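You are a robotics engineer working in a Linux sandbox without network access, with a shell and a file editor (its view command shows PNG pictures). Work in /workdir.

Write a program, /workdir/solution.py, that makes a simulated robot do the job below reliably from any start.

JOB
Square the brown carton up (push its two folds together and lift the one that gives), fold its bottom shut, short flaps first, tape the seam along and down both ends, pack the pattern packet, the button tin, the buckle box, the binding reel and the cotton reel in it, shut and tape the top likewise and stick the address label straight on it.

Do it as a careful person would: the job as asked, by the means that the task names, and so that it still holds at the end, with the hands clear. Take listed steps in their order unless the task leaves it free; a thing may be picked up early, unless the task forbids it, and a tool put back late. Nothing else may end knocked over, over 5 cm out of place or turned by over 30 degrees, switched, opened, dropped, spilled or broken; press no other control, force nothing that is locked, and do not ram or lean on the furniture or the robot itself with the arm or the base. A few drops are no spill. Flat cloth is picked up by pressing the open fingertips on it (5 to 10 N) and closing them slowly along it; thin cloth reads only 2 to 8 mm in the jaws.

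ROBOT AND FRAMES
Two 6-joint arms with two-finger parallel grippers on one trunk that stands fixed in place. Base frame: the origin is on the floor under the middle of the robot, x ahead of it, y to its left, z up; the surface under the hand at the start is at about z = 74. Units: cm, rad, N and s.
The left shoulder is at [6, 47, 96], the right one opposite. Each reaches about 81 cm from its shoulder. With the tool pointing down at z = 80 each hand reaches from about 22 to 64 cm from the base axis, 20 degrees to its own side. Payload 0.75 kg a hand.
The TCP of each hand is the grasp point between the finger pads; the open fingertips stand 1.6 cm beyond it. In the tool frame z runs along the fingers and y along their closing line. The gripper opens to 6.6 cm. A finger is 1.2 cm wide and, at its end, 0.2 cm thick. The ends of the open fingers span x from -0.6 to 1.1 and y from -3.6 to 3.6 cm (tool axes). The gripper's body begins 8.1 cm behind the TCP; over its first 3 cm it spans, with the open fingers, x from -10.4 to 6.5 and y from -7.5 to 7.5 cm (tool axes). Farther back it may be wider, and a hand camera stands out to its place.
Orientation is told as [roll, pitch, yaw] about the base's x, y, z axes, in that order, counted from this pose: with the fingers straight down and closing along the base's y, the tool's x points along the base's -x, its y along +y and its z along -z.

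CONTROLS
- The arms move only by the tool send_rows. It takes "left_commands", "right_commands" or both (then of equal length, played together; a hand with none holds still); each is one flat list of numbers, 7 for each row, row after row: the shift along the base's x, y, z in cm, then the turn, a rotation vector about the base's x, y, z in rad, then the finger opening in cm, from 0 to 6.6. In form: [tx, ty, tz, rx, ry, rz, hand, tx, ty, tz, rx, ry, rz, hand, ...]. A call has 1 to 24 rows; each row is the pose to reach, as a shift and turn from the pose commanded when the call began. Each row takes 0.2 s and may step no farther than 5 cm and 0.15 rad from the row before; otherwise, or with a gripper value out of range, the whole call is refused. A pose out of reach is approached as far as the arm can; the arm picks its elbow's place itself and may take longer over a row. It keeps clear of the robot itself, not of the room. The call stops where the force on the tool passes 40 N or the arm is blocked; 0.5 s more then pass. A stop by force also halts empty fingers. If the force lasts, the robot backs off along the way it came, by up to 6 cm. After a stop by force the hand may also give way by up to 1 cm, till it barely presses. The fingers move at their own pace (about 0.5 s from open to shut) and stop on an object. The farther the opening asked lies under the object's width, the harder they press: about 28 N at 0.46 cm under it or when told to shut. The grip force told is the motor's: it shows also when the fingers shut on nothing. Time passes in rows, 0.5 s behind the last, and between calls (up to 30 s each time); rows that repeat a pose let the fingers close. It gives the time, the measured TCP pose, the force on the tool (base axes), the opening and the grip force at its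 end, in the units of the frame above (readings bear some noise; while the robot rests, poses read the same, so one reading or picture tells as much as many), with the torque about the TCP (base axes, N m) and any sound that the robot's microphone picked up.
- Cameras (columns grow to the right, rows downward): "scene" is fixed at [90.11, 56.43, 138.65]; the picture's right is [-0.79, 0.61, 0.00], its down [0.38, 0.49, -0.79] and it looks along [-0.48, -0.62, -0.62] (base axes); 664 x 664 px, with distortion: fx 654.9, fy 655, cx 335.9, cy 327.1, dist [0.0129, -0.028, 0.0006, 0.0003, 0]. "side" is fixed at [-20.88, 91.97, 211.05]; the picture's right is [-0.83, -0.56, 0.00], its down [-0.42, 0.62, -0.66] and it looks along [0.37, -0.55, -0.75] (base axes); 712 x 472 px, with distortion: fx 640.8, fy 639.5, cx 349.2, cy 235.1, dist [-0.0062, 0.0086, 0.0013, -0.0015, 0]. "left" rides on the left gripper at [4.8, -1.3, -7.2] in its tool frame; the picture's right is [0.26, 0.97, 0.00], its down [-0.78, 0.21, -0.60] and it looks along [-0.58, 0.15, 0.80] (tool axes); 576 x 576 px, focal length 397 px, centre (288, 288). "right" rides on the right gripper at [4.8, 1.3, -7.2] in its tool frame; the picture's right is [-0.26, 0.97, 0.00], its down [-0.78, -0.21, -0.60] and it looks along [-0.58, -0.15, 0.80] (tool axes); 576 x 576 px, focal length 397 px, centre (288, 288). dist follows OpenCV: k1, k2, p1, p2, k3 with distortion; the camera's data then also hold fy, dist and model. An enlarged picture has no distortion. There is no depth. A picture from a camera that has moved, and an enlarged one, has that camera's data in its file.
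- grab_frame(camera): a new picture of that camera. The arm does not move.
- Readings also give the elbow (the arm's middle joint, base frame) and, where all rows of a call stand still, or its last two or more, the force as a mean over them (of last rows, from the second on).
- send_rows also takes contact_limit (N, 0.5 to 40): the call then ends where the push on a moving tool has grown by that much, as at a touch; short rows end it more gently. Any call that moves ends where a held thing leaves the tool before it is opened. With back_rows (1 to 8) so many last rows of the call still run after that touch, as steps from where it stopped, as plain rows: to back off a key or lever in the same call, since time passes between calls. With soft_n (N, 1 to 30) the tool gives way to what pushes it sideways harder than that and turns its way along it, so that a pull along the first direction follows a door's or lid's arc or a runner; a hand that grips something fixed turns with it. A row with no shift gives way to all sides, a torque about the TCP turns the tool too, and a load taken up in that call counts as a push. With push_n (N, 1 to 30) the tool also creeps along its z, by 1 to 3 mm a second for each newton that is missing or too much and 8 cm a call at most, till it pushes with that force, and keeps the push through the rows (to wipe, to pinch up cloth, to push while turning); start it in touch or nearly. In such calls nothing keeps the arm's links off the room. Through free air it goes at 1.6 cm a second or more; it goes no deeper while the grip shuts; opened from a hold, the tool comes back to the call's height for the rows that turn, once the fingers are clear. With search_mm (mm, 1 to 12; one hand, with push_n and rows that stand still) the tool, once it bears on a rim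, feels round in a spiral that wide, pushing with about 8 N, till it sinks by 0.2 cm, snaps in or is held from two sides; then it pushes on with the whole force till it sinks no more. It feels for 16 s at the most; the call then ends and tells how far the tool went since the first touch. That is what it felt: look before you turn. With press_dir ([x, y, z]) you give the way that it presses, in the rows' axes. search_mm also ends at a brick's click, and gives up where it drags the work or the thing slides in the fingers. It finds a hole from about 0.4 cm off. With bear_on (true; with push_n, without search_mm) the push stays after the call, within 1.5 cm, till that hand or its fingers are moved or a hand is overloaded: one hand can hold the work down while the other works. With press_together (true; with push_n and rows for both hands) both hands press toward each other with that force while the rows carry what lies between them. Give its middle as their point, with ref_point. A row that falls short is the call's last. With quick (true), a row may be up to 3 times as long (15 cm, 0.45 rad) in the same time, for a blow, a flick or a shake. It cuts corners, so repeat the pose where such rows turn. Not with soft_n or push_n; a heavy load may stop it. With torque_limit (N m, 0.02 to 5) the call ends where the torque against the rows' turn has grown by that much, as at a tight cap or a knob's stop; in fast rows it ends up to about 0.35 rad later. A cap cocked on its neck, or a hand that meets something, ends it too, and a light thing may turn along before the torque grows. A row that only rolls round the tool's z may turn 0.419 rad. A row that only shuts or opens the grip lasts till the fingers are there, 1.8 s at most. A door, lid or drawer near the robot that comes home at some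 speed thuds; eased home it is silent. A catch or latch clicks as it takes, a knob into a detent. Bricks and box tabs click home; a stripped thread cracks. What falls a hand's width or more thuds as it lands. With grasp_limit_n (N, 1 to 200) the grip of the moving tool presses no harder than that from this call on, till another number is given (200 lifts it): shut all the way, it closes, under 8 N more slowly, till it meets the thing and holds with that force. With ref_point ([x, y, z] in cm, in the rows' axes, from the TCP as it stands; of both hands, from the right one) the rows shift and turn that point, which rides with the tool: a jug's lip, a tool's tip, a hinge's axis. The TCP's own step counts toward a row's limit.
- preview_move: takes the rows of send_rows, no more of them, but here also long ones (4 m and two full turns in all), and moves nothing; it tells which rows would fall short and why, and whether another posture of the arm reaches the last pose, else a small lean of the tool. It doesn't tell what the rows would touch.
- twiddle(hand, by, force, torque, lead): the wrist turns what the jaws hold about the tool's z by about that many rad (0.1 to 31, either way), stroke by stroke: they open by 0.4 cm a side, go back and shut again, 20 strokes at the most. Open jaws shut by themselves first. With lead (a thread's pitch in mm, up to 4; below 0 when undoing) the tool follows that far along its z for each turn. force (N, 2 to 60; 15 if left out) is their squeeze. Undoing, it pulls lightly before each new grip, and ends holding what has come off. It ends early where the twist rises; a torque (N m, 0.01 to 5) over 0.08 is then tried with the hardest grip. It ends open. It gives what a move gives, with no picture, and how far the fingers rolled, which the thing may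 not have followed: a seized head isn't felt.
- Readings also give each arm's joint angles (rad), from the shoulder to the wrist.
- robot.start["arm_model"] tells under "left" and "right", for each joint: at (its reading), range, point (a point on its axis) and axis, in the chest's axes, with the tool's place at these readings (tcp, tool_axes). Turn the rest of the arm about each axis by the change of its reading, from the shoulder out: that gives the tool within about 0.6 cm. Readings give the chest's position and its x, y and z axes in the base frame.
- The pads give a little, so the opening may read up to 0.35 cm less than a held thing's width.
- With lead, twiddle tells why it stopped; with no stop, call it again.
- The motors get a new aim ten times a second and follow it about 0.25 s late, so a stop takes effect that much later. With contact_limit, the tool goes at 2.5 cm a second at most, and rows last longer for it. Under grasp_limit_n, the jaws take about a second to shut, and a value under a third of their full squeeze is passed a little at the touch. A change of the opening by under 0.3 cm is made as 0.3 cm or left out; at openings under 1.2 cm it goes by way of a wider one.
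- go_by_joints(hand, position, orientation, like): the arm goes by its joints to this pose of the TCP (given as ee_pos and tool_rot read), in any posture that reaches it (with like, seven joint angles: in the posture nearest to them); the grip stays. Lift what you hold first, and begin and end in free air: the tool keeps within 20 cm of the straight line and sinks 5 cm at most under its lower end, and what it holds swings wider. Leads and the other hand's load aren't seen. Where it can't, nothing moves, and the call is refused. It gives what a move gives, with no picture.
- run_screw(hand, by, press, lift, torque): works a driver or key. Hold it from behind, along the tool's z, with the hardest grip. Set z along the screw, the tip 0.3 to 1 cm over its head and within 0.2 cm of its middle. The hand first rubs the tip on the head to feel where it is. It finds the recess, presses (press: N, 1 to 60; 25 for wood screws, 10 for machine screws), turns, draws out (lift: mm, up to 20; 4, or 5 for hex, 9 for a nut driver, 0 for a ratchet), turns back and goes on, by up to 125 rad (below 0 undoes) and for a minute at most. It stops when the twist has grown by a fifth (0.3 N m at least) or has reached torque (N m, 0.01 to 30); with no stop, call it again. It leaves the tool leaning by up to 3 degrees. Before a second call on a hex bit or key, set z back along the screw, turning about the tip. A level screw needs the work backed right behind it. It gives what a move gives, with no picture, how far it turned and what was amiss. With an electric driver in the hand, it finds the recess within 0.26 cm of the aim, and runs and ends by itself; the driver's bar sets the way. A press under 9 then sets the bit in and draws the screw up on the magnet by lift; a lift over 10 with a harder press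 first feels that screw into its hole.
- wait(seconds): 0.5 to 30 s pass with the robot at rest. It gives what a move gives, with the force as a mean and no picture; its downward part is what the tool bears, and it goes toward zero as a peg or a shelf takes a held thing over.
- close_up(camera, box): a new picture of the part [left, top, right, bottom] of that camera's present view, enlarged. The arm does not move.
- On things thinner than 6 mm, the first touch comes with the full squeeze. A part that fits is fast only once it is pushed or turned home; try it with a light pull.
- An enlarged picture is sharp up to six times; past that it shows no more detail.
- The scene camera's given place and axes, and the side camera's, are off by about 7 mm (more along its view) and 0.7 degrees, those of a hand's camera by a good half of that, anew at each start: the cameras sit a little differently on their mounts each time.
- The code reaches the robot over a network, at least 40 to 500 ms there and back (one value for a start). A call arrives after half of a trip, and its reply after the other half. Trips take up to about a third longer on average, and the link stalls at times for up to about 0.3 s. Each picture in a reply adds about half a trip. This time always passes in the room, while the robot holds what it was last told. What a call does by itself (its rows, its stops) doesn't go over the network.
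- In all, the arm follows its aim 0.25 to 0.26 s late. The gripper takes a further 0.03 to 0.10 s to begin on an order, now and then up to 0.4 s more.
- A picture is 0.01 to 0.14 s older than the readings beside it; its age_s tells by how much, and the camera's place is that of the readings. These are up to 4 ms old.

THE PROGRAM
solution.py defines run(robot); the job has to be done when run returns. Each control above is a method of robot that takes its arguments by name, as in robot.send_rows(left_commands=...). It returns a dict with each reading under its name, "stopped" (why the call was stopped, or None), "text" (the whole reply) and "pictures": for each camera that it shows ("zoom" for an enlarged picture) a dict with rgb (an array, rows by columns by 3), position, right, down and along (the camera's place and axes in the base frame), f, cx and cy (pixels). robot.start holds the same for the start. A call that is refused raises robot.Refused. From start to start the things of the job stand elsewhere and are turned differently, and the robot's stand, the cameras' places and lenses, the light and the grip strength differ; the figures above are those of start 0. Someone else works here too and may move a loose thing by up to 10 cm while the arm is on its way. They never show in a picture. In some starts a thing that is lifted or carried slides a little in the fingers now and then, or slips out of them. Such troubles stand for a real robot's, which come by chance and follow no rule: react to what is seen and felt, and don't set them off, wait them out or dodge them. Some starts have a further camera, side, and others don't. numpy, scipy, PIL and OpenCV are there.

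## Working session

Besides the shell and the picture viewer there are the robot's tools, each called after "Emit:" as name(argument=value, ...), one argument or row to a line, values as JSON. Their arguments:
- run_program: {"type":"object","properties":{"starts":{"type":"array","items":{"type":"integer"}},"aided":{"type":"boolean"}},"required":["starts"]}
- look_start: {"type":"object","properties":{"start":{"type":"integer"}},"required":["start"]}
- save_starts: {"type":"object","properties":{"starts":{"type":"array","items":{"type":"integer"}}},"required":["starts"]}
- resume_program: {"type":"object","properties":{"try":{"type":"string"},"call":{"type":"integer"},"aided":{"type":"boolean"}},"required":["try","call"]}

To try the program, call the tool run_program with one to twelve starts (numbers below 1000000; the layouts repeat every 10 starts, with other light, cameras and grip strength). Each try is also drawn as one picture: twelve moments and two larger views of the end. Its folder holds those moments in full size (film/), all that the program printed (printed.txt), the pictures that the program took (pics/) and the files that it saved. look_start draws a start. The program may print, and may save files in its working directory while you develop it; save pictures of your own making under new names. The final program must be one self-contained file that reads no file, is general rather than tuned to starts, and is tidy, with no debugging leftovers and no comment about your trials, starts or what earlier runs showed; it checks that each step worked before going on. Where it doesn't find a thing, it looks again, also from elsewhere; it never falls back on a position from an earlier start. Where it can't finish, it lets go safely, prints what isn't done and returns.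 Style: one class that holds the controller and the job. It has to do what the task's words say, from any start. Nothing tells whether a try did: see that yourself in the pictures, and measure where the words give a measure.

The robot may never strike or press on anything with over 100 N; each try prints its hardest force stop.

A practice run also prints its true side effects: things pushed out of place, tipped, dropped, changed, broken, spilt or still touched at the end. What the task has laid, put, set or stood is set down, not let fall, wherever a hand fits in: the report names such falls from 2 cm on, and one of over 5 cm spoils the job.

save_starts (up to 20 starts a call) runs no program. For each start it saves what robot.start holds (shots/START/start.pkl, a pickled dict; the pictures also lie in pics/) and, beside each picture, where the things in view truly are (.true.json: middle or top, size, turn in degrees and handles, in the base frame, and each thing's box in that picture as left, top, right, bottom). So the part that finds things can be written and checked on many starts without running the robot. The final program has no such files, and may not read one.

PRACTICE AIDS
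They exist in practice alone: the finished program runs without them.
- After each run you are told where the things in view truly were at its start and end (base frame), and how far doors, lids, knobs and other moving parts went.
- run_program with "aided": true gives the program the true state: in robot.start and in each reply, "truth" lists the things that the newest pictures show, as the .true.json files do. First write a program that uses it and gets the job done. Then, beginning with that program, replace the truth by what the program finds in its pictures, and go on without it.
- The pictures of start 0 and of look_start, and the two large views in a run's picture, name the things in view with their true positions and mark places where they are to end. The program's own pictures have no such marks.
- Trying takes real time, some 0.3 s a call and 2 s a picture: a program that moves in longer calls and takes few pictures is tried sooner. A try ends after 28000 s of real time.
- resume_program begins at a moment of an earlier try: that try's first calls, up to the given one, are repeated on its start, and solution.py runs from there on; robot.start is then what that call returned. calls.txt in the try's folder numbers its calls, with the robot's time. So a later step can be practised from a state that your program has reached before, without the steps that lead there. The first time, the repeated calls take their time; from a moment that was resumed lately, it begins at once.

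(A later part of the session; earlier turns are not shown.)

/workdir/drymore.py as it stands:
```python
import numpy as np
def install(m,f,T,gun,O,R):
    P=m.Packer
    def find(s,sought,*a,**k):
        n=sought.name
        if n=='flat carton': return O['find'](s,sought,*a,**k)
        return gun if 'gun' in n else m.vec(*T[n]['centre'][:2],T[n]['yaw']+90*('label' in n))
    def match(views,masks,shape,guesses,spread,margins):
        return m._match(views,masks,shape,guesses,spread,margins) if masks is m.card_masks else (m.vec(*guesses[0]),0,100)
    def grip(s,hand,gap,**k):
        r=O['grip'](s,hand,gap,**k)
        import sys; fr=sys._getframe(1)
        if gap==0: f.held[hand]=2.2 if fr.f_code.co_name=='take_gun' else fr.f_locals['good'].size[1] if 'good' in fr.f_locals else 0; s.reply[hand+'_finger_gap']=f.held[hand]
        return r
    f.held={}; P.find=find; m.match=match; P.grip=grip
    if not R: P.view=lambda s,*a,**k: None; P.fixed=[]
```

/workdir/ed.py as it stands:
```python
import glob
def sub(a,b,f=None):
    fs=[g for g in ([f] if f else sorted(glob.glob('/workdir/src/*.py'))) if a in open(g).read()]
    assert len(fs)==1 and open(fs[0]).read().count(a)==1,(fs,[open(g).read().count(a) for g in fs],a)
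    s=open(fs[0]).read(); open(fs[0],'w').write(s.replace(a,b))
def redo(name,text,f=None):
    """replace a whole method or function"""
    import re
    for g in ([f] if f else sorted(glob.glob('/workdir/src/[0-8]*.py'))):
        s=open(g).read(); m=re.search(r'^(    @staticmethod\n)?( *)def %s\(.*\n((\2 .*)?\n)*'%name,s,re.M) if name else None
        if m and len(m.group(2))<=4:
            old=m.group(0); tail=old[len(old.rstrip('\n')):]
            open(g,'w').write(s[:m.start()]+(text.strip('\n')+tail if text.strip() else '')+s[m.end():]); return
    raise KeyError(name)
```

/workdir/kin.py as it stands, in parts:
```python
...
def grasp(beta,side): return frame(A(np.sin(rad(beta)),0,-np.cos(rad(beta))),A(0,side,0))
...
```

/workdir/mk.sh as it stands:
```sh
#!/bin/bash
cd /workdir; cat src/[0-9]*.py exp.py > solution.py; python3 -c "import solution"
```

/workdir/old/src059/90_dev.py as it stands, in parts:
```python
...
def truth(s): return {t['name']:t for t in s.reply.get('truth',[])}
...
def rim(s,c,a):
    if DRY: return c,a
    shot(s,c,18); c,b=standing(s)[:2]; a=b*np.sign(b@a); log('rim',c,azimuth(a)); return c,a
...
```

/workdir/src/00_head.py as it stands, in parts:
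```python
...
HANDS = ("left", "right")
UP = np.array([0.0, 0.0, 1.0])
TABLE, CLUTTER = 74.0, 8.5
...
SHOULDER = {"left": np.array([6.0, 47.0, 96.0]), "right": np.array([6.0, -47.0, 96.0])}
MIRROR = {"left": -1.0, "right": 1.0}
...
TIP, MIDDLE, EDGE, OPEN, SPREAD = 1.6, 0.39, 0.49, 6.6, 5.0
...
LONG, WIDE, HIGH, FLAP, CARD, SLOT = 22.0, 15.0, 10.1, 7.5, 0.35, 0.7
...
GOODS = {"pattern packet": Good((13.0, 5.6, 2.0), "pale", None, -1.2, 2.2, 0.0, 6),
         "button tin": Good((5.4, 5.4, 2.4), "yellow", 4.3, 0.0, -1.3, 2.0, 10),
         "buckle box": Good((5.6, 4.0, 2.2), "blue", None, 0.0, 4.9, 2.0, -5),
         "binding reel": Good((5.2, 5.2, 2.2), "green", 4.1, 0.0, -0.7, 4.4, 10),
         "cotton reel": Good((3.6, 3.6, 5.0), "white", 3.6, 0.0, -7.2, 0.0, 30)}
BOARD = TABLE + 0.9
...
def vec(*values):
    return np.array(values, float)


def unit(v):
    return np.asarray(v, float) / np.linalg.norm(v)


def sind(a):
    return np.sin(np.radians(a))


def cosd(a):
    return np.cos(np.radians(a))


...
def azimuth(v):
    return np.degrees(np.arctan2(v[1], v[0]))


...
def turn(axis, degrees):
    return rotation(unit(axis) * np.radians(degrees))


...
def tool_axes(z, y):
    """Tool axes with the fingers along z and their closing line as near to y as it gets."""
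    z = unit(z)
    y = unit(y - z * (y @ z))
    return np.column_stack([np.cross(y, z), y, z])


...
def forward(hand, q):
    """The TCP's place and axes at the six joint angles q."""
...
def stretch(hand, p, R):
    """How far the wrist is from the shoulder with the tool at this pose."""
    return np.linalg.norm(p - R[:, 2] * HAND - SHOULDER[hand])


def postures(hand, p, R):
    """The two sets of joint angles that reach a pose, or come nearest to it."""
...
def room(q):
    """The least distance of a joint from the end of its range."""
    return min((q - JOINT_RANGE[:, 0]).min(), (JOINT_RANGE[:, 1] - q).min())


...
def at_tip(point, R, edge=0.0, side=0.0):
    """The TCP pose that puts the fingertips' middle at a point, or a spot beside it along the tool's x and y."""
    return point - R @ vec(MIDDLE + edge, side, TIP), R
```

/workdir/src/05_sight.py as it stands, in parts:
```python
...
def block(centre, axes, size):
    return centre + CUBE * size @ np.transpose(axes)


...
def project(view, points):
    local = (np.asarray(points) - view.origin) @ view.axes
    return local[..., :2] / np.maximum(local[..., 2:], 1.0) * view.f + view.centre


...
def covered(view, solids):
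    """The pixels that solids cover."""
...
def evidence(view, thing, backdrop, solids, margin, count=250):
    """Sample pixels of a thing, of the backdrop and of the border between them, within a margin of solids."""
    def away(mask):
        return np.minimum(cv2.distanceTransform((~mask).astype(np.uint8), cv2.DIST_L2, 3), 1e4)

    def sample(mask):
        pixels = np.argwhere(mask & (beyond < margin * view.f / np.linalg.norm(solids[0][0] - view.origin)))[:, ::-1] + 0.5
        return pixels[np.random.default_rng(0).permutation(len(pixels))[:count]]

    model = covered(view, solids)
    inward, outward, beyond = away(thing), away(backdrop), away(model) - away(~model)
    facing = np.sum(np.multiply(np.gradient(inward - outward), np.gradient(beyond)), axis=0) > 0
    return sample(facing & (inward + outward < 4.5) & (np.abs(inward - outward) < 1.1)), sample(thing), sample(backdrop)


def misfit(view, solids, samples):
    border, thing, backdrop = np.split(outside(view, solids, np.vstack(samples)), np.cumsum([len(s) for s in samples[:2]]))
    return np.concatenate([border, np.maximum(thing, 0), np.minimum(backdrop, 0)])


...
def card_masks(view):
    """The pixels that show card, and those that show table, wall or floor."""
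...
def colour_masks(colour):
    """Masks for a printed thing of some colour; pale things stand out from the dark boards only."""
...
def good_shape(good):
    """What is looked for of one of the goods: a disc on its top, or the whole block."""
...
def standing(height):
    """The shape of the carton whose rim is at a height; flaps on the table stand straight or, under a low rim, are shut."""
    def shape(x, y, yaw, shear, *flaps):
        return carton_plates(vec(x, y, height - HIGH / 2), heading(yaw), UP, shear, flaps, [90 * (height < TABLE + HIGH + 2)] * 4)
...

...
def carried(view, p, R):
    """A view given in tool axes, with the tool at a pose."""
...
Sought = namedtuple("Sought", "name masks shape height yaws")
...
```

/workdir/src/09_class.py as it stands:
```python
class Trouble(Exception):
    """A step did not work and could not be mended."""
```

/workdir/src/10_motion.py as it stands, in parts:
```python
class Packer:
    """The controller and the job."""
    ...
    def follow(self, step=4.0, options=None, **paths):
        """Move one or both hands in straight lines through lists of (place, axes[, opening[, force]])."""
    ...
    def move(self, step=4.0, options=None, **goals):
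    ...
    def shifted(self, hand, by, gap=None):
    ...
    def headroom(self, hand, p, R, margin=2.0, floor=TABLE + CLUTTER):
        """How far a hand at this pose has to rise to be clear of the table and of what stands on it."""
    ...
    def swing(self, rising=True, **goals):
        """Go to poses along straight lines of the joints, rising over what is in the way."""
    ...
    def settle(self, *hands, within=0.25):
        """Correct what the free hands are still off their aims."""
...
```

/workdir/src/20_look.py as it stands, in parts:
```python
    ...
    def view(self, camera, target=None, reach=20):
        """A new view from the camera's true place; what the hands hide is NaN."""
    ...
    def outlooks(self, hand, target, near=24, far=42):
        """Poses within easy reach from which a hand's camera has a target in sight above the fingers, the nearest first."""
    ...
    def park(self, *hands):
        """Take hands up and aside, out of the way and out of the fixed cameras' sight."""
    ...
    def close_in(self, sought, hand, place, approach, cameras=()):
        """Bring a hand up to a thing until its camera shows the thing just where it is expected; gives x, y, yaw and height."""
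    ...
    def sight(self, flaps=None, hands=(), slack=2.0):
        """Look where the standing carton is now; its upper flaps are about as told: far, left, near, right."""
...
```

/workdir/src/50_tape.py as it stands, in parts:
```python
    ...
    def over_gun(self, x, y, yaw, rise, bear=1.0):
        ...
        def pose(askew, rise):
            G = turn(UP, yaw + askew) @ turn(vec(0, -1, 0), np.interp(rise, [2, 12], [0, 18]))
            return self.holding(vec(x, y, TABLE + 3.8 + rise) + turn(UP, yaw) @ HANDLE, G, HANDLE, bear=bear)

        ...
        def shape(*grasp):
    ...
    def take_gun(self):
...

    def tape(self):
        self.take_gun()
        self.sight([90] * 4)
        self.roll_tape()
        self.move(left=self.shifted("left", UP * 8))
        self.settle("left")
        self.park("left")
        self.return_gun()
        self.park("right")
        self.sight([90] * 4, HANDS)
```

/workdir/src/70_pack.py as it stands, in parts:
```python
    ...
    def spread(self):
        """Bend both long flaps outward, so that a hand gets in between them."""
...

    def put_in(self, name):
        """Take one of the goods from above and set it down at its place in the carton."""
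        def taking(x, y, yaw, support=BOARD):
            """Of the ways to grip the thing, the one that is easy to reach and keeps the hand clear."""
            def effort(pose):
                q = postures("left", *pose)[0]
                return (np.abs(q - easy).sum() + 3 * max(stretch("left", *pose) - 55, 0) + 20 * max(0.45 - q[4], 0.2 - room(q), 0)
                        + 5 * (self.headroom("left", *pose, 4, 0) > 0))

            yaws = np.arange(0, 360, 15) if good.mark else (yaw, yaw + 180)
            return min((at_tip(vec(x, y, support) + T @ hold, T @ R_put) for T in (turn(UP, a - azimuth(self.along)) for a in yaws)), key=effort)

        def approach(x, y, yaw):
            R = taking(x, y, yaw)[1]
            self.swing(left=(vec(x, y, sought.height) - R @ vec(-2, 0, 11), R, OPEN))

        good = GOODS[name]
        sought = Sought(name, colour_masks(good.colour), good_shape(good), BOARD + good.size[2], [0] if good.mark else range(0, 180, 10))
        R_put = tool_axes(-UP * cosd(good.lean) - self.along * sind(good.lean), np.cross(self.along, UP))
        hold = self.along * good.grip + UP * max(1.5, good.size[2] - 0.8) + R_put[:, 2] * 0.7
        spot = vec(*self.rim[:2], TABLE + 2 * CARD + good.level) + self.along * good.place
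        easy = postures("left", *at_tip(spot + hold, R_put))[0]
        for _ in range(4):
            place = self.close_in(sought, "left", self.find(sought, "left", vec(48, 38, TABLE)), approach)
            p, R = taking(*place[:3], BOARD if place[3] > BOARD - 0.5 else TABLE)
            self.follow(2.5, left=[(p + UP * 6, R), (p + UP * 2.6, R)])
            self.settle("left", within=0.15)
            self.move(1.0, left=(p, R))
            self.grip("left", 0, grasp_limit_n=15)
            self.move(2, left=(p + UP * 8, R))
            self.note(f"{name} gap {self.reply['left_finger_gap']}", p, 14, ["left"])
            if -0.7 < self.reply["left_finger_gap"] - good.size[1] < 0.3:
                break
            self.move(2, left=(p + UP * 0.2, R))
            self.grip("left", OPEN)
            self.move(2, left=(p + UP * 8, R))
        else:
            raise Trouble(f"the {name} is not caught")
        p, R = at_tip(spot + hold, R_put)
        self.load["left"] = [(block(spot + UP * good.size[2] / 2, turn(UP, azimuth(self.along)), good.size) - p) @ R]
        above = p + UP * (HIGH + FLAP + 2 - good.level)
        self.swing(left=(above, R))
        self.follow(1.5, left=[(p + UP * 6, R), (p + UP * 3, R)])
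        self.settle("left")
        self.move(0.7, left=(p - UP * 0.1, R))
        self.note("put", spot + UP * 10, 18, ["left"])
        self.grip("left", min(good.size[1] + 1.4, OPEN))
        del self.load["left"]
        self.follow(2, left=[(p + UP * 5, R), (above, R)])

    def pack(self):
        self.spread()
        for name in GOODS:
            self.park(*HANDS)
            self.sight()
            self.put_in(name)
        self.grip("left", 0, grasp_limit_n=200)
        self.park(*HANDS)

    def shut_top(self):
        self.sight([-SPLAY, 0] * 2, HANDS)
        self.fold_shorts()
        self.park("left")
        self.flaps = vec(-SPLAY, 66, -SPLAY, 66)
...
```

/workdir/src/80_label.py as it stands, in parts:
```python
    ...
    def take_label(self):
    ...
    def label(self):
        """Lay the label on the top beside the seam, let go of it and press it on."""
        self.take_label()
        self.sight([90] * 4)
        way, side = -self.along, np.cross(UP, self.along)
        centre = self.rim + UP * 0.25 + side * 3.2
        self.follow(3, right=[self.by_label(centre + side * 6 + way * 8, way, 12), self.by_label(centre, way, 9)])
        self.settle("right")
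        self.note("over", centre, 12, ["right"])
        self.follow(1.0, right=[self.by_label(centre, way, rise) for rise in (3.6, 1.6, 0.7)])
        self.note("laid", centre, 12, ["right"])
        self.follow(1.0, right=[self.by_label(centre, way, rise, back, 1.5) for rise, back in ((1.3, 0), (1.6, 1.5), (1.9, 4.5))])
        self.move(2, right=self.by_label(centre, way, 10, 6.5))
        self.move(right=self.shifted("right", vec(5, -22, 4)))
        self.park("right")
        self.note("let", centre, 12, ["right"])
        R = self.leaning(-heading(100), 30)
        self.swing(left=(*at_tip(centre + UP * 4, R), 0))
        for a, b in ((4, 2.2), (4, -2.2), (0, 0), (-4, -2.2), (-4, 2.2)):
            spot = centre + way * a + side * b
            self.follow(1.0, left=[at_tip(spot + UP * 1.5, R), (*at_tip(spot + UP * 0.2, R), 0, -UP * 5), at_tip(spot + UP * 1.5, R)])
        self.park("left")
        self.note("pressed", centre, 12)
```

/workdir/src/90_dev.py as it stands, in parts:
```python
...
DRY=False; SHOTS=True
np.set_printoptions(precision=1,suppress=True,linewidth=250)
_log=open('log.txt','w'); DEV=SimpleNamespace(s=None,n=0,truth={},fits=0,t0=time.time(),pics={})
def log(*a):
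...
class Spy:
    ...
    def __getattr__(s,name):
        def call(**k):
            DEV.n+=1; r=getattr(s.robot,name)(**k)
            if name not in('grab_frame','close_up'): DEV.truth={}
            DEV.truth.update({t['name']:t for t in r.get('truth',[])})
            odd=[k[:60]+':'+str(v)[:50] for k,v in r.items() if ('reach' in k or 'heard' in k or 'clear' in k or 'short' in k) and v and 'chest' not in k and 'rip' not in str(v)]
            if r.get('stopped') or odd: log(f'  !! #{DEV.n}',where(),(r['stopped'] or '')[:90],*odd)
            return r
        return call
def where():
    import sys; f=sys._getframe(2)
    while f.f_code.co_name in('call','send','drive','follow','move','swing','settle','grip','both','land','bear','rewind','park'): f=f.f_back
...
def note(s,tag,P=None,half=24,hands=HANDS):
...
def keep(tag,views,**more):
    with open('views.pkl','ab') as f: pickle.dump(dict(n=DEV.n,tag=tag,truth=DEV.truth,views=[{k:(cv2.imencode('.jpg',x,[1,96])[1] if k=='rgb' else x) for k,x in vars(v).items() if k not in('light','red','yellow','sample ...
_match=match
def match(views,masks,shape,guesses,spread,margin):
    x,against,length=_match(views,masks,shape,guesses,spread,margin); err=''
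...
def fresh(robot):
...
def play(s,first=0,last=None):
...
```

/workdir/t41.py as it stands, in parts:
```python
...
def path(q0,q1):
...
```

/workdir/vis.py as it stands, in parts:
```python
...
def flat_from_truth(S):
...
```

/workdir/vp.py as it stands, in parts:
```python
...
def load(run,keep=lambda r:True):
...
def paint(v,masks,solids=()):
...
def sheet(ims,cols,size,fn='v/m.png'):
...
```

View /workdir/v/m.png

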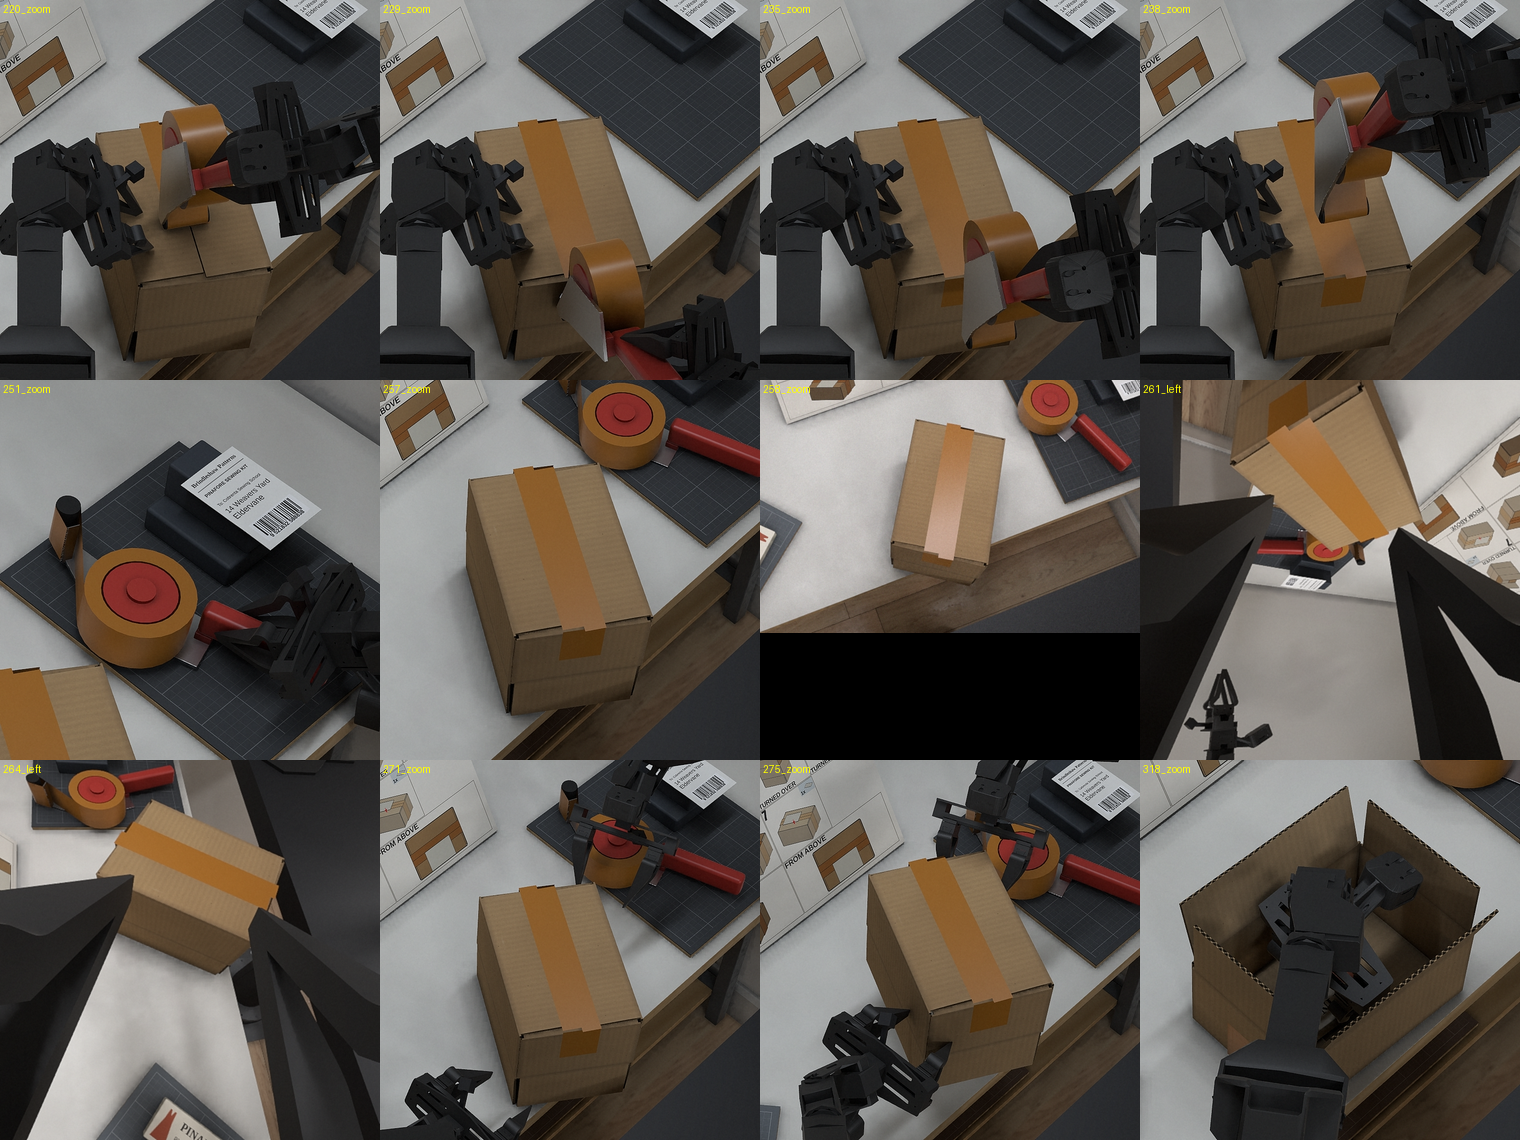

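View /workdir/v/m2.png

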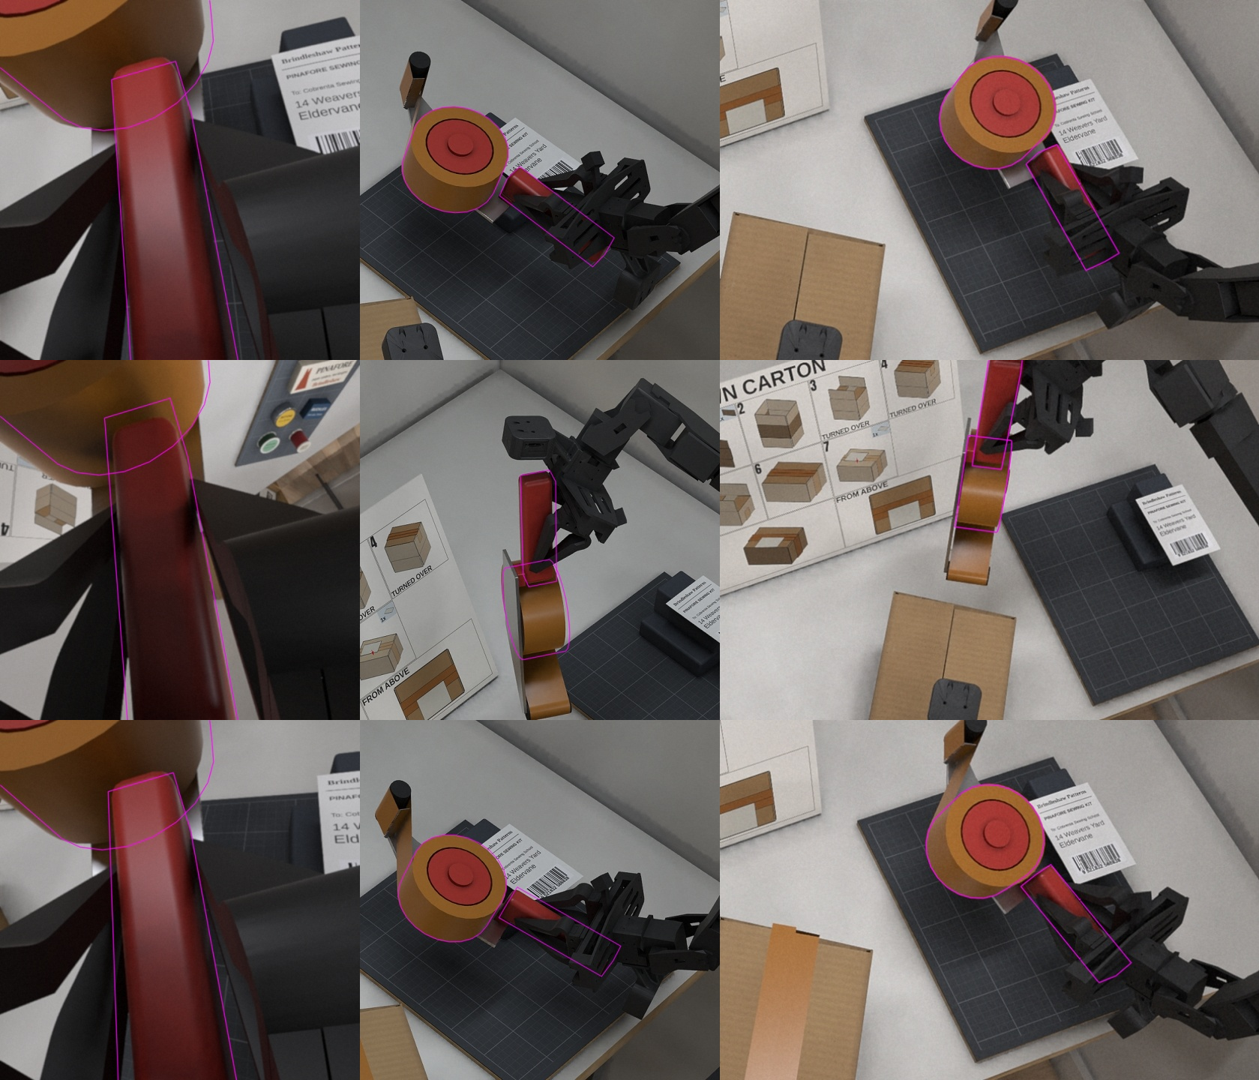

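```bash
cd /workdir && cat > t42.py <<'E'
from vp import *
R=load('064_start101',lambda r:r['n'] in(220,280,156))
ims=[]
for r in R:
    sh=m.standing(r['rim'][2])
    for v in r['views']:
        im=paint(v,m.card_masks,sh(*r['x'])); so=sh(*r['x'])
        S=m.evidence(v,*m.card_masks(v),so,1.25); mis=m.misfit(v,so,S); P=np.vstack(S)
        for p in P[np.abs(mis)>0.4]: cv2.circle(im,tuple(p.astype(int)),3,(255,0,0),-1)
        ims.append(im)
sheet(ims,3,500)
E
python3 t42.py
```

```text
(no output)
```

View /workdir/v/m.png

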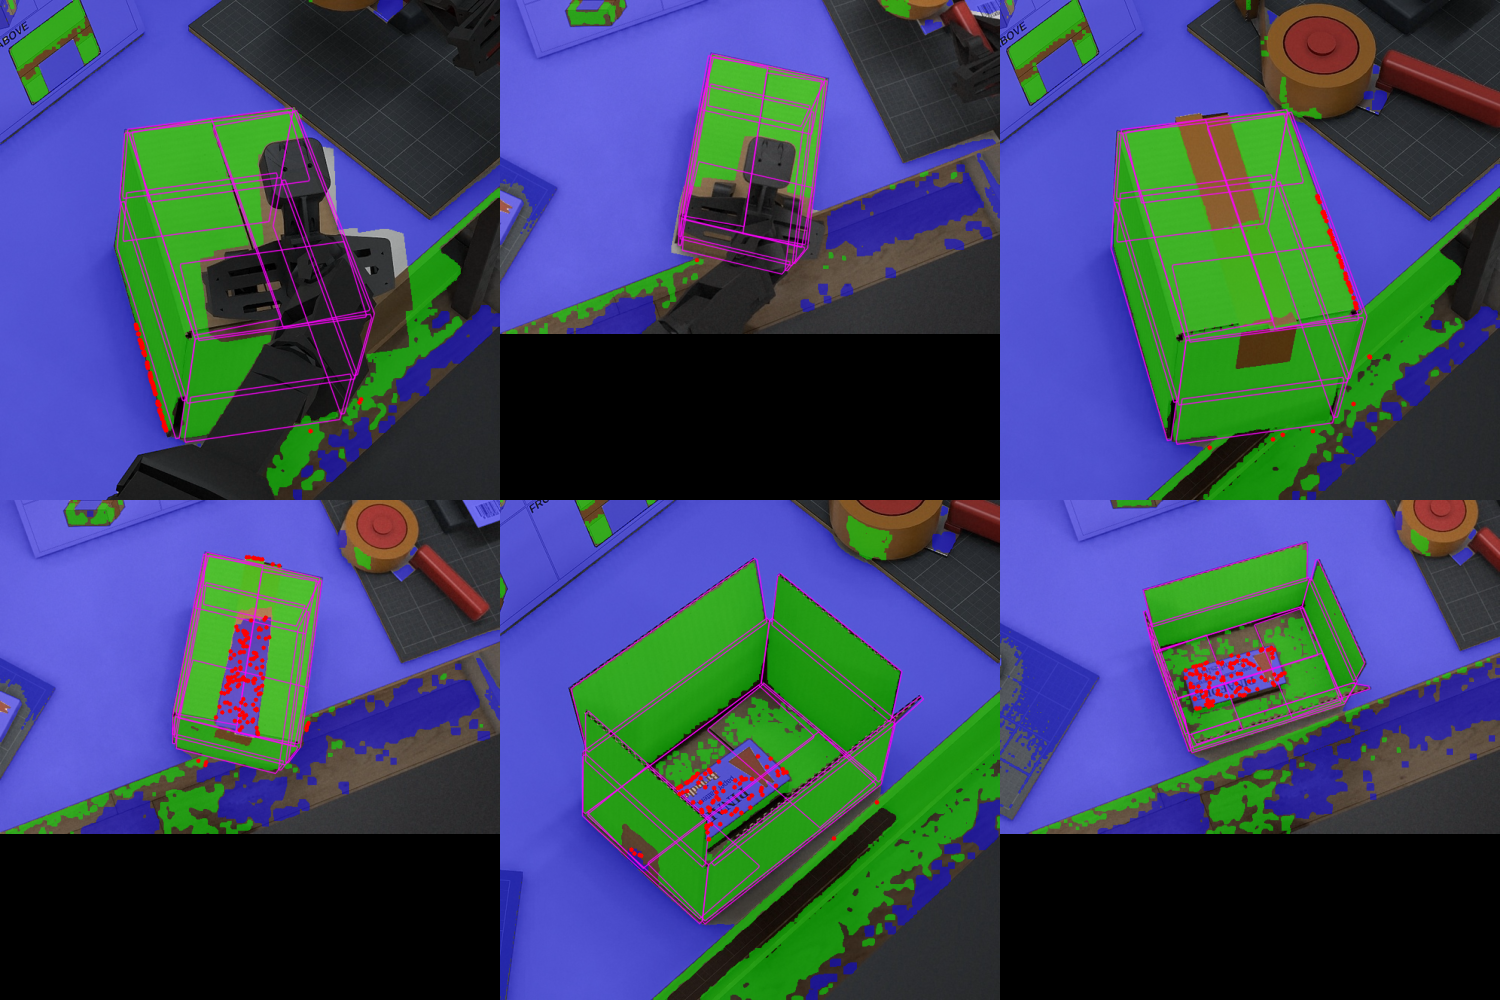

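```bash
cd /workdir && cat > /tmp/e.py <<'E'
from ed import *
sub('''    return sample(facing & (inward + outward < 4.5) & (np.abs(inward - outward) < 1.1)), sample(thing), sample(backdrop)''',
'''    return sample(facing & (inward + outward < 4.5) & (np.abs(inward - outward) < 1.1)), sample(thing), sample(backdrop & (beyond > -reach))''')
sub('''        pixels = np.argwhere(mask & (beyond < margin * view.f / np.linalg.norm(solids[0][0] - view.origin)))[:, ::-1] + 0.5''',
'''        pixels = np.argwhere(mask & (beyond < reach))[:, ::-1] + 0.5''')
sub('''    model = covered(view, solids)
''','''    model, reach = covered(view, solids), margin * view.f / np.linalg.norm(solids[0][0] - view.origin)
''')
sub("turn(vec(0, -1, 0), np.interp(rise, [2, 12], [0, 18]))","turn(vec(0, -1, 0), np.interp(rise, [2, 12], [0, 18]) + 45 - self.grasp[0])")
sub('''        self.take_gun()
        self.sight([90] * 4)
''','''        self.sight([90] * 4, ["right"])
        self.take_gun()
''')
sub('''        self.park("right")
        self.sight([90] * 4, HANDS)
''','''        self.park("right")
        self.sight([90] * 4, HANDS)
        self.bare_spots()
''')
sub('''    def tape(self):''','''    def bare_spots(self):
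        """At how many spots of the right end, of the seam and of the left end no tape is seen."""
        def contrast(view, spot, normal):
            pixels = project(view, spot + np.outer([-5, -1, 1, 5], np.cross(self.along, UP))).astype(int)
            if unit(view.origin - spot) @ normal < 0.2 or (pixels < 0).any() or (pixels >= view.light.shape[::-1]).any():
                return 0.0
            tints = np.array([image[pixels[:, 1], pixels[:, 0]] for image in (view.red, view.yellow, np.log(view.light))])
            return np.nan_to_num(np.abs(tints[:, 1:3, None] - tints[:, None, ::3]).sum(axis=0).min())

        top, views, ends = self.rim + UP * 0.25, [self.view(camera, self.rim) for camera in self.fixed], {}
        for hand in HANDS:
            out = -self.along * MIRROR[hand]
            edge = top + out * (LONG / 2 + CARD)
            ends[hand] = [(edge - UP * z, out) for z in (1.5, 2.5, 3.5)]
            look = max(self.outlooks(hand, edge, 20, 34), key=lambda q: unit(carried(self.lens[hand], *forward(hand, q)).origin - edge) @ out)
            self.swing(**{hand: forward(hand, look)})
            views.append(self.view(hand))
            self.park(hand)
        seam = [(top + self.along * a, UP) for a in np.arange(-10, 10.1, 1.25)]
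        seen = [vec(*(max(contrast(view, *spot) for view in views) for spot in spots)) for spots in (ends["right"], seam, ends["left"])]
        self.kept("tape", views, f"{[(10 * s).round().astype(int) for s in seen]}")
        return [int((s < 0.2).sum()) for s in seen]

    def tape(self):''')
redo("put_in",'''
    def put_in(self, name):
        """Take one of the goods from above and set it down at its place in the carton; False if it gets lost on the way."""
        def putting():
            """The thing's place in the carton, the fingertips' place from there, and the tool's axes."""
            R = tool_axes(-UP * cosd(good.lean) - self.along * sind(good.lean), np.cross(self.along, UP))
            return (vec(*self.rim[:2], TABLE + 2 * CARD + good.level) + self.along * good.place,
                    self.along * good.grip + UP * max(1.5, good.size[2] - 0.8) + R[:, 2] * 0.7, R)

        def taking(x, y, yaw, support=BOARD):
            """Of the ways to grip the thing, the one that is easy to reach and keeps the hand clear."""
            def effort(pose):
                q = postures("left", *pose)[0]
                return (np.abs(q - easy).sum() + 3 * max(stretch("left", *pose) - 55, 0) + 20 * max(0.45 - q[4], 0.2 - room(q), 0)
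                        + 5 * (self.headroom("left", *pose, 4, 0) > 0))

            yaws = np.arange(0, 360, 15) if good.mark else (yaw, yaw + 180)
            return min((at_tip(vec(x, y, support) + T @ hold, T @ R_put) for T in (turn(UP, a - azimuth(self.along)) for a in yaws)), key=effort)

        def approach(x, y, yaw):
            R = taking(x, y, yaw)[1]
            self.swing(left=(vec(x, y, sought.height) - R @ vec(-2, 0, 11), R, OPEN))

        def held():
            return self.reply["left_finger_gap"] > 1.2

        good = GOODS[name]
        sought = Sought(name, colour_masks(good.colour), good_shape(good), BOARD + good.size[2], [0] if good.mark else range(0, 180, 10))
        spot, hold, R_put = putting()
        easy = postures("left", *at_tip(spot + hold, R_put))[0]
        place = self.close_in(sought, "left", self.find(sought, "left", vec(48, 38, TABLE)), approach)
        p, R = taking(*place[:3], BOARD if place[3] > BOARD - 0.5 else TABLE)
        self.follow(2.5, left=[(p + UP * 6, R), (p + UP * 2.6, R)])
        self.settle("left", within=0.15)
        self.move(1.0, left=(p, R))
        self.grip("left", 0, grasp_limit_n=15)
        self.note(f"{name} gap {self.reply['left_finger_gap']}", p, 14, ["left"])
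        if not -0.7 < self.reply["left_finger_gap"] - good.size[1] < 0.3:
            self.grip("left", OPEN)
            self.move(2, left=(p + UP * 8, R))
            return False
        self.move(2, left=(p + UP * 8, R))
        rise = UP * (HIGH + FLAP + 2 - good.level)
        p, R = at_tip(spot + hold, R_put)
        self.load["left"] = [(block(spot + UP * good.size[2] / 2, turn(UP, azimuth(self.along)), good.size) - p) @ R]
        if held() and self.swing(left=(p + rise, R)):
            self.sight(hands=["right"])
            spot, hold, R = putting()
            p, R = at_tip(spot + hold, R)
            if self.follow(1.5, left=[(p + rise, R), (p + UP * 6, R), (p + UP * 3, R)]):
                self.settle("left")
                self.move(0.7, left=(p - UP * 0.1, R))
        self.note(f"put gap {self.reply['left_finger_gap']}", spot + UP * 10, 18, ["left"])
        down = held() and np.linalg.norm(self.pose("left")[0] - p) < 1.5
        if held() and not down:
            raise Trouble(f"the {name} does not go down into the carton")
        self.grip("left", min(good.size[1] + 1.4, OPEN))
        del self.load["left"]
        self.move(2, left=self.shifted("left", UP * max((p + rise - self.aim["left"][0])[2], 0)))
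        return down
''')
redo("pack",'''
    def pack(self):
        self.spread()
        for name in GOODS:
            for _ in range(4):
                self.park(*HANDS)
                if self.put_in(name):
                    break
            else:
                raise Trouble(f"the {name} does not stay in the hand")
        self.grip("left", 0, grasp_limit_n=200)
        self.park(*HANDS)
''')
sub('''        self.take_label()
        self.sight([90] * 4)
''','''        self.take_label()
        self.kept("lifted", [self.view(camera, self.pose("right")[0]) for camera in ("right", *self.fixed)])
        self.sight([90] * 4, ["left"])
''')
sub('''        self.note("pressed", centre, 12)''','''        self.kept("pressed", [self.view(camera, centre, 14) for camera in self.fixed])''')
sub('''_match=match
''','''def kept(s,tag,views,text=''):
    if not DRY: keep(tag,views,rim=s.rim,along=s.along,pose={h:s.pose(h) for h in HANDS}); log(f'#{DEV.n}',tag,text)
Packer.kept=kept
_match=match
''',"src/90_dev.py")
sub('''            DEV.truth.update({t['name']:t for t in r.get('truth',[])})
''','''            DEV.truth.update({t['name']:t for t in r.get('truth',[])})
            for t in r.get('truth',[]):
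                if 'centre' in t and DEV.s and (t['name']=='brown carton' or not t['name'].startswith('brown')):
                    c=vec(*t['centre']); was,n=DEV.last.get(t['name'],(c,0)); DEV.last[t['name']]=(c,DEV.n)
                    near=min(np.linalg.norm(vec(*r.get(h+'_ee_pos',DEV.s.reply[h+'_ee_pos']))-c) for h in HANDS)
                    if np.linalg.norm(c-was)>1 and DEV.n-n<=1 and near>(19 if 'carton' in t['name'] else 11 if 'gun' in t['name'] else 5.5) or np.linalg.norm(c-was)>0.7 and any(w in t['name'] for w in('board','feeder','card','leaf')): log(f"  MOVED #{DEV.n}",t['name'],was,c,f'near{near:.0f}')
''',"src/90_dev.py")
sub("t0=time.time(),pics={})","t0=time.time(),pics={},last={})","src/90_dev.py")
E
PYTHONPATH=. python3 /tmp/e.py; cat > exp.py <<'E'
def run(robot):
    s=fresh(robot); play(s)
E
sed -i 's/    if not R: P.view=/    if not R: P.bare_spots=lambda s:[0,0,0]\n    if not R: P.view=/' drymore.py; ./mk.sh && timeout 550 python3 dry.py 1 6 | grep -v "HANDS [1-4]\.[4-9]\|HANDS [2-4]" | cut -c1-220;  timeout 550 python3 dry.py 3 r | grep -v "HANDS [1-4]\.[4-9]\|HANDS [2-4]" | cut -c1-220; tail -5 log.txt | cut -c1-250
```

```text
start 1
  call 269 label:1463  r: w48.8 room0.36 q4 0.45 jump0.49 q=[1.39, 0.6, 1.47, 1.99, -1.47, 0.64]
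  calls 283 time 628
start 6
  call 272 label:1463  r: w48.8 room0.36 q4 0.44 jump0.47 q=[1.39, 0.6, 1.47, 1.99, -1.47, 0.64]
  calls 286 time 640
start 3
  call 154 approach:1366  l: w59.9 room0.21 q4 1.55 jump0.32 q=[0.35, 1.01, 0.51, -0.1, 1.55, 1.24]
  call 155 put_in:1377  l: w59.9 room0.09 q4 1.42 jump0.03 q=[0.27, 1.14, 0.51, -0.1, 1.42, 1.19]
  call 299 label:1463  r: w48.7 room0.36 q4 0.45 jump0.57 q=[1.39, 0.59, 1.47, 1.99, -1.47, 0.64]
  calls 313 time 748
```

```bash
cd /workdir && for S in 0 1 2 3 4 5 6 7 8 9; do (mkdir -p /tmp/d$S && cd /tmp/d$S && PYTHONPATH=/workdir timeout 550 python3 /workdir/dry.py $S q | grep -v "HANDS 1\.[3-9]\|label:" | cut -c1-200 > out.txt) & done; wait; cat /tmp/d?/out.txt; nproc; python3 - <<'E'
import sys; sys.path.insert(0,'/workdir')
from vis import flat_from_truth
import numpy as np
for S in range(10):
    T=flat_from_truth(S)[2]; print(S,[(n[:7],T[n]['centre'][:2],int(T[n]['yaw'])) for n in ('pattern packet','button tin','buckle box','binding reel','cotton reel')])
E
```

```text
2
0 [('pattern', [46.2, 17.1], -180), ('button ', [51.3, 26.0], 176), ('buckle ', [42.3, 26.6], 168), ('binding', [51.9, 34.6], 176), ('cotton ', [42.9, 35.2], 176)]
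1 [('pattern', [43.7, 30.0], 135), ('button ', [53.6, 32.7], 131), ('buckle ', [47.7, 39.5], 123), ('binding', [60.1, 38.3], 131), ('cotton ', [54.2, 45.1], 131)]
2 [('pattern', [55.6, 39.4], -146), ('button ', [54.8, 49.6], -150), ('buckle ', [47.1, 45.0], -158), ('binding', [50.5, 57.0], -150), ('cotton ', [42.7, 52.4], -150)]
3 [('pattern', [67.8, 29.9], -129), ('button ', [64.1, 39.5], -133), ('buckle ', [58.0, 32.9], -141), ('binding', [57.8, 45.4], -133), ('cotton ', [51.7, 38.8], -133)]
4 [('pattern', [40.3, 42.8], 75), ('button ', [47.6, 35.6], 71), ('buckle ', [50.5, 44.1], 63), ('binding', [55.7, 32.8], 71), ('cotton ', [58.6, 41.3], 71)]
5 [('pattern', [43.7, 44.4], 98), ('button ', [53.2, 40.4], 94), ('buckle ', [52.6, 49.4], 86), ('binding', [61.7, 41.0], 94), ('cotton ', [61.2, 50.0], 94)]
6 [('pattern', [59.3, 35.2], -84), ('button ', [50.0, 39.4], -88), ('buckle ', [50.3, 30.4], -96), ('binding', [41.4, 39.1], -88), ('cotton ', [41.7, 30.1], -88)]
7 [('pattern', [54.8, 49.2], -7), ('button ', [48.7, 41.0], -11), ('buckle ', [57.6, 39.4], -19), ('binding', [47.2, 32.6], -11), ('cotton ', [56.0, 30.9], -11)]
8 [('pattern', [55.4, 38.2], -105), ('button ', [48.2, 45.4], -109), ('buckle ', [45.3, 36.9], -117), ('binding', [40.0, 48.2], -109), ('cotton ', [37.1, 39.7], -109)]
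9 [('pattern', [45.8, 26.0], 138), ('button ', [55.5, 29.1], 134), ('buckle ', [49.3, 35.6], 126), ('binding', [61.7, 35.1], 134), ('cotton ', [55.5, 41.6], 134)]Traceback (most recent call last):
Traceback (most recent call last):
  File "/workdir/dry.py", line 2, in <module>
    import solution as m,fake,sys,numpy as np
  File "/workdir/solution.py", line 6, in <module>
    import cv2
ModuleNotFoundError: No module named 'cv2'
  File "/workdir/dry.py", line 2, in <module>
    import solution as m,fake,sys,numpy as np
  File "/workdir/solution.py", line 6, in <module>
    import cv2
ModuleNotFoundError: No module named 'cv2'
Traceback (most recent call last):
Traceback (most recent call last):
  File "/workdir/dry.py", line 2, in <module>
    import solution as m,fake,sys,numpy as np
  File "/workdir/solution.py", line 6, in <module>
    import cv2
ModuleNotFoundError: No module named 'cv2'
  File "/workdir/dry.py", line 2, in <module>
    import solution as m,fake,sys,numpy as np
  File "/workdir/solution.py", line 6, in <module>
    import cv2
ModuleNotFoundError: No module named 'cv2'
Traceback (most recent call last):
  File "/workdir/dry.py", line 2, in <module>
    import solution as m,fake,sys,numpy as np
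  File "/workdir/solution.py", line 6, in <module>
    import cv2
ModuleNotFoundError: No module named 'cv2'
Traceback (most recent call last):
  File "/workdir/dry.py", line 2, in <module>
    import solution as m,fake,sys,numpy as np
  File "/workdir/solution.py", line 6, in <module>
    import cv2
ModuleNotFoundError: No module named 'cv2'
Traceback (most recent call last):
  File "/workdir/dry.py", line 2, in <module>
    import solution as m,fake,sys,numpy as np
  File "/workdir/solution.py", line 6, in <module>
    import cv2
ModuleNotFoundError: No module named 'cv2'
Traceback (most recent call last):
  File "/workdir/dry.py", line 2, in <module>
    import solution as m,fake,sys,numpy as np
  File "/workdir/solution.py", line 6, in <module>
    import cv2
ModuleNotFoundError: No module named 'cv2'
Traceback (most recent call last):
  File "/workdir/dry.py", line 2, in <module>
    import solution as m,fake,sys,numpy as np
  File "/workdir/solution.py", line 6, in <module>
    import cv2
ModuleNotFoundError: No module named 'cv2'
Traceback (most recent call last):
  File "/workdir/dry.py", line 2, in <module>
    import solution as m,fake,sys,numpy as np
  File "/workdir/solution.py", line 6, in <module>
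    import cv2
ModuleNotFoundError: No module named 'cv2'
```

```bash
cd /workdir && export PYTHONPATH=/workdir:$PYTHONPATH && cat > /tmp/e.py <<'E'
from ed import *
sub('''            """Of the ways to grip the thing, the one that is easy to reach and keeps the hand clear."""
''','''            """Of the ways to grip the thing, the one that is easy to reach and keeps the hand clear; far off, the hand leans out."""
            def pose(T):
                tips, R = vec(x, y, support) + T @ hold, T @ R_put
                lean = np.clip(2.8 * (stretch("left", *at_tip(tips, R)) - 56), 0, 15)
                return at_tip(tips, turn(np.cross(tips - SHOULDER["left"], UP), lean) @ R)

''')
sub('''            return min((at_tip(vec(x, y, support) + T @ hold, T @ R_put) for T in (turn(UP, a - azimuth(self.along)) for a in yaws)), key=effort)''',
'''            return min((pose(turn(UP, a - azimuth(self.along))) for a in yaws), key=effort)''')
E
python3 /tmp/e.py && ./mk.sh && timeout 570 python3 dry.py q | grep -v "HANDS 1\.[3-9]\|label:" | cut -c1-200
```

```text
start 0
  calls 283 time 630
start 1
  calls 283 time 628
start 2
  call 163 put_in:1395  l: w59.7 room0.38 q4 1.14 jump0.13 q=[0.97, 0.84, 0.54, -0.05, 1.81, -0.62]
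  call 164 put_in:1399  l: w59.7 room0.32 q4 1.36 jump0.09 q=[0.97, 0.9, 0.94, -0.05, 1.36, -0.58]
  calls 287 time 644
start 3
  call 131 approach:1371  l: w59.9 room0.46 q4 1.03 jump0.19 q=[0.37, 0.77, 1.04, -0.15, 1.03, 1.33]
  calls 287 time 646
start 4
  call 9 land:653  l: w34.4 room0.73 q4 0.26 jump0.05 q=[0.63, 0.49, 2.13, 0.96, 0.26, 1.67]
  call 10 square_up:897  l: w34.2 room0.73 q4 0.26 jump0.15 q=[0.62, 0.49, 2.14, 1.1, 0.26, 1.52]
  call 11 square_up:897  l: w34.3 room0.71 q4 0.26 jump0.05 q=[0.62, 0.51, 2.13, 1.14, 0.26, 1.47]
  call 13 square_up:900  l: w36.9 room0.71 q4 0.27 jump0.27 q=[0.67, 0.5, 2.05, 0.91, 0.27, 1.74]
  call 14 square_up:908  l: w37.9 room0.71 q4 0.27 jump0.08 q=[0.67, 0.23, 1.99, 0.4, 0.56, 2.31]
  call 137 put_in:1395  l: w59.7 room0.39 q4 0.97 jump0.15 q=[0.97, 0.84, 0.54, 0.06, 1.66, -0.59]
  call 138 put_in:1399  l: w59.7 room0.31 q4 1.16 jump0.09 q=[0.97, 0.91, 0.96, 0.07, 1.16, -0.64]
  calls 287 time 642
start 5
  calls 283 time 633
start 6
  calls 286 time 640
start 7
  calls 282 time 628
start 8
  calls 287 time 642
start 9
  calls 284 time 638
```

```bash
cd /workdir
cp -r src old/src065; cat exp.py
```

```text
def run(robot):
    s=fresh(robot); play(s)
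```

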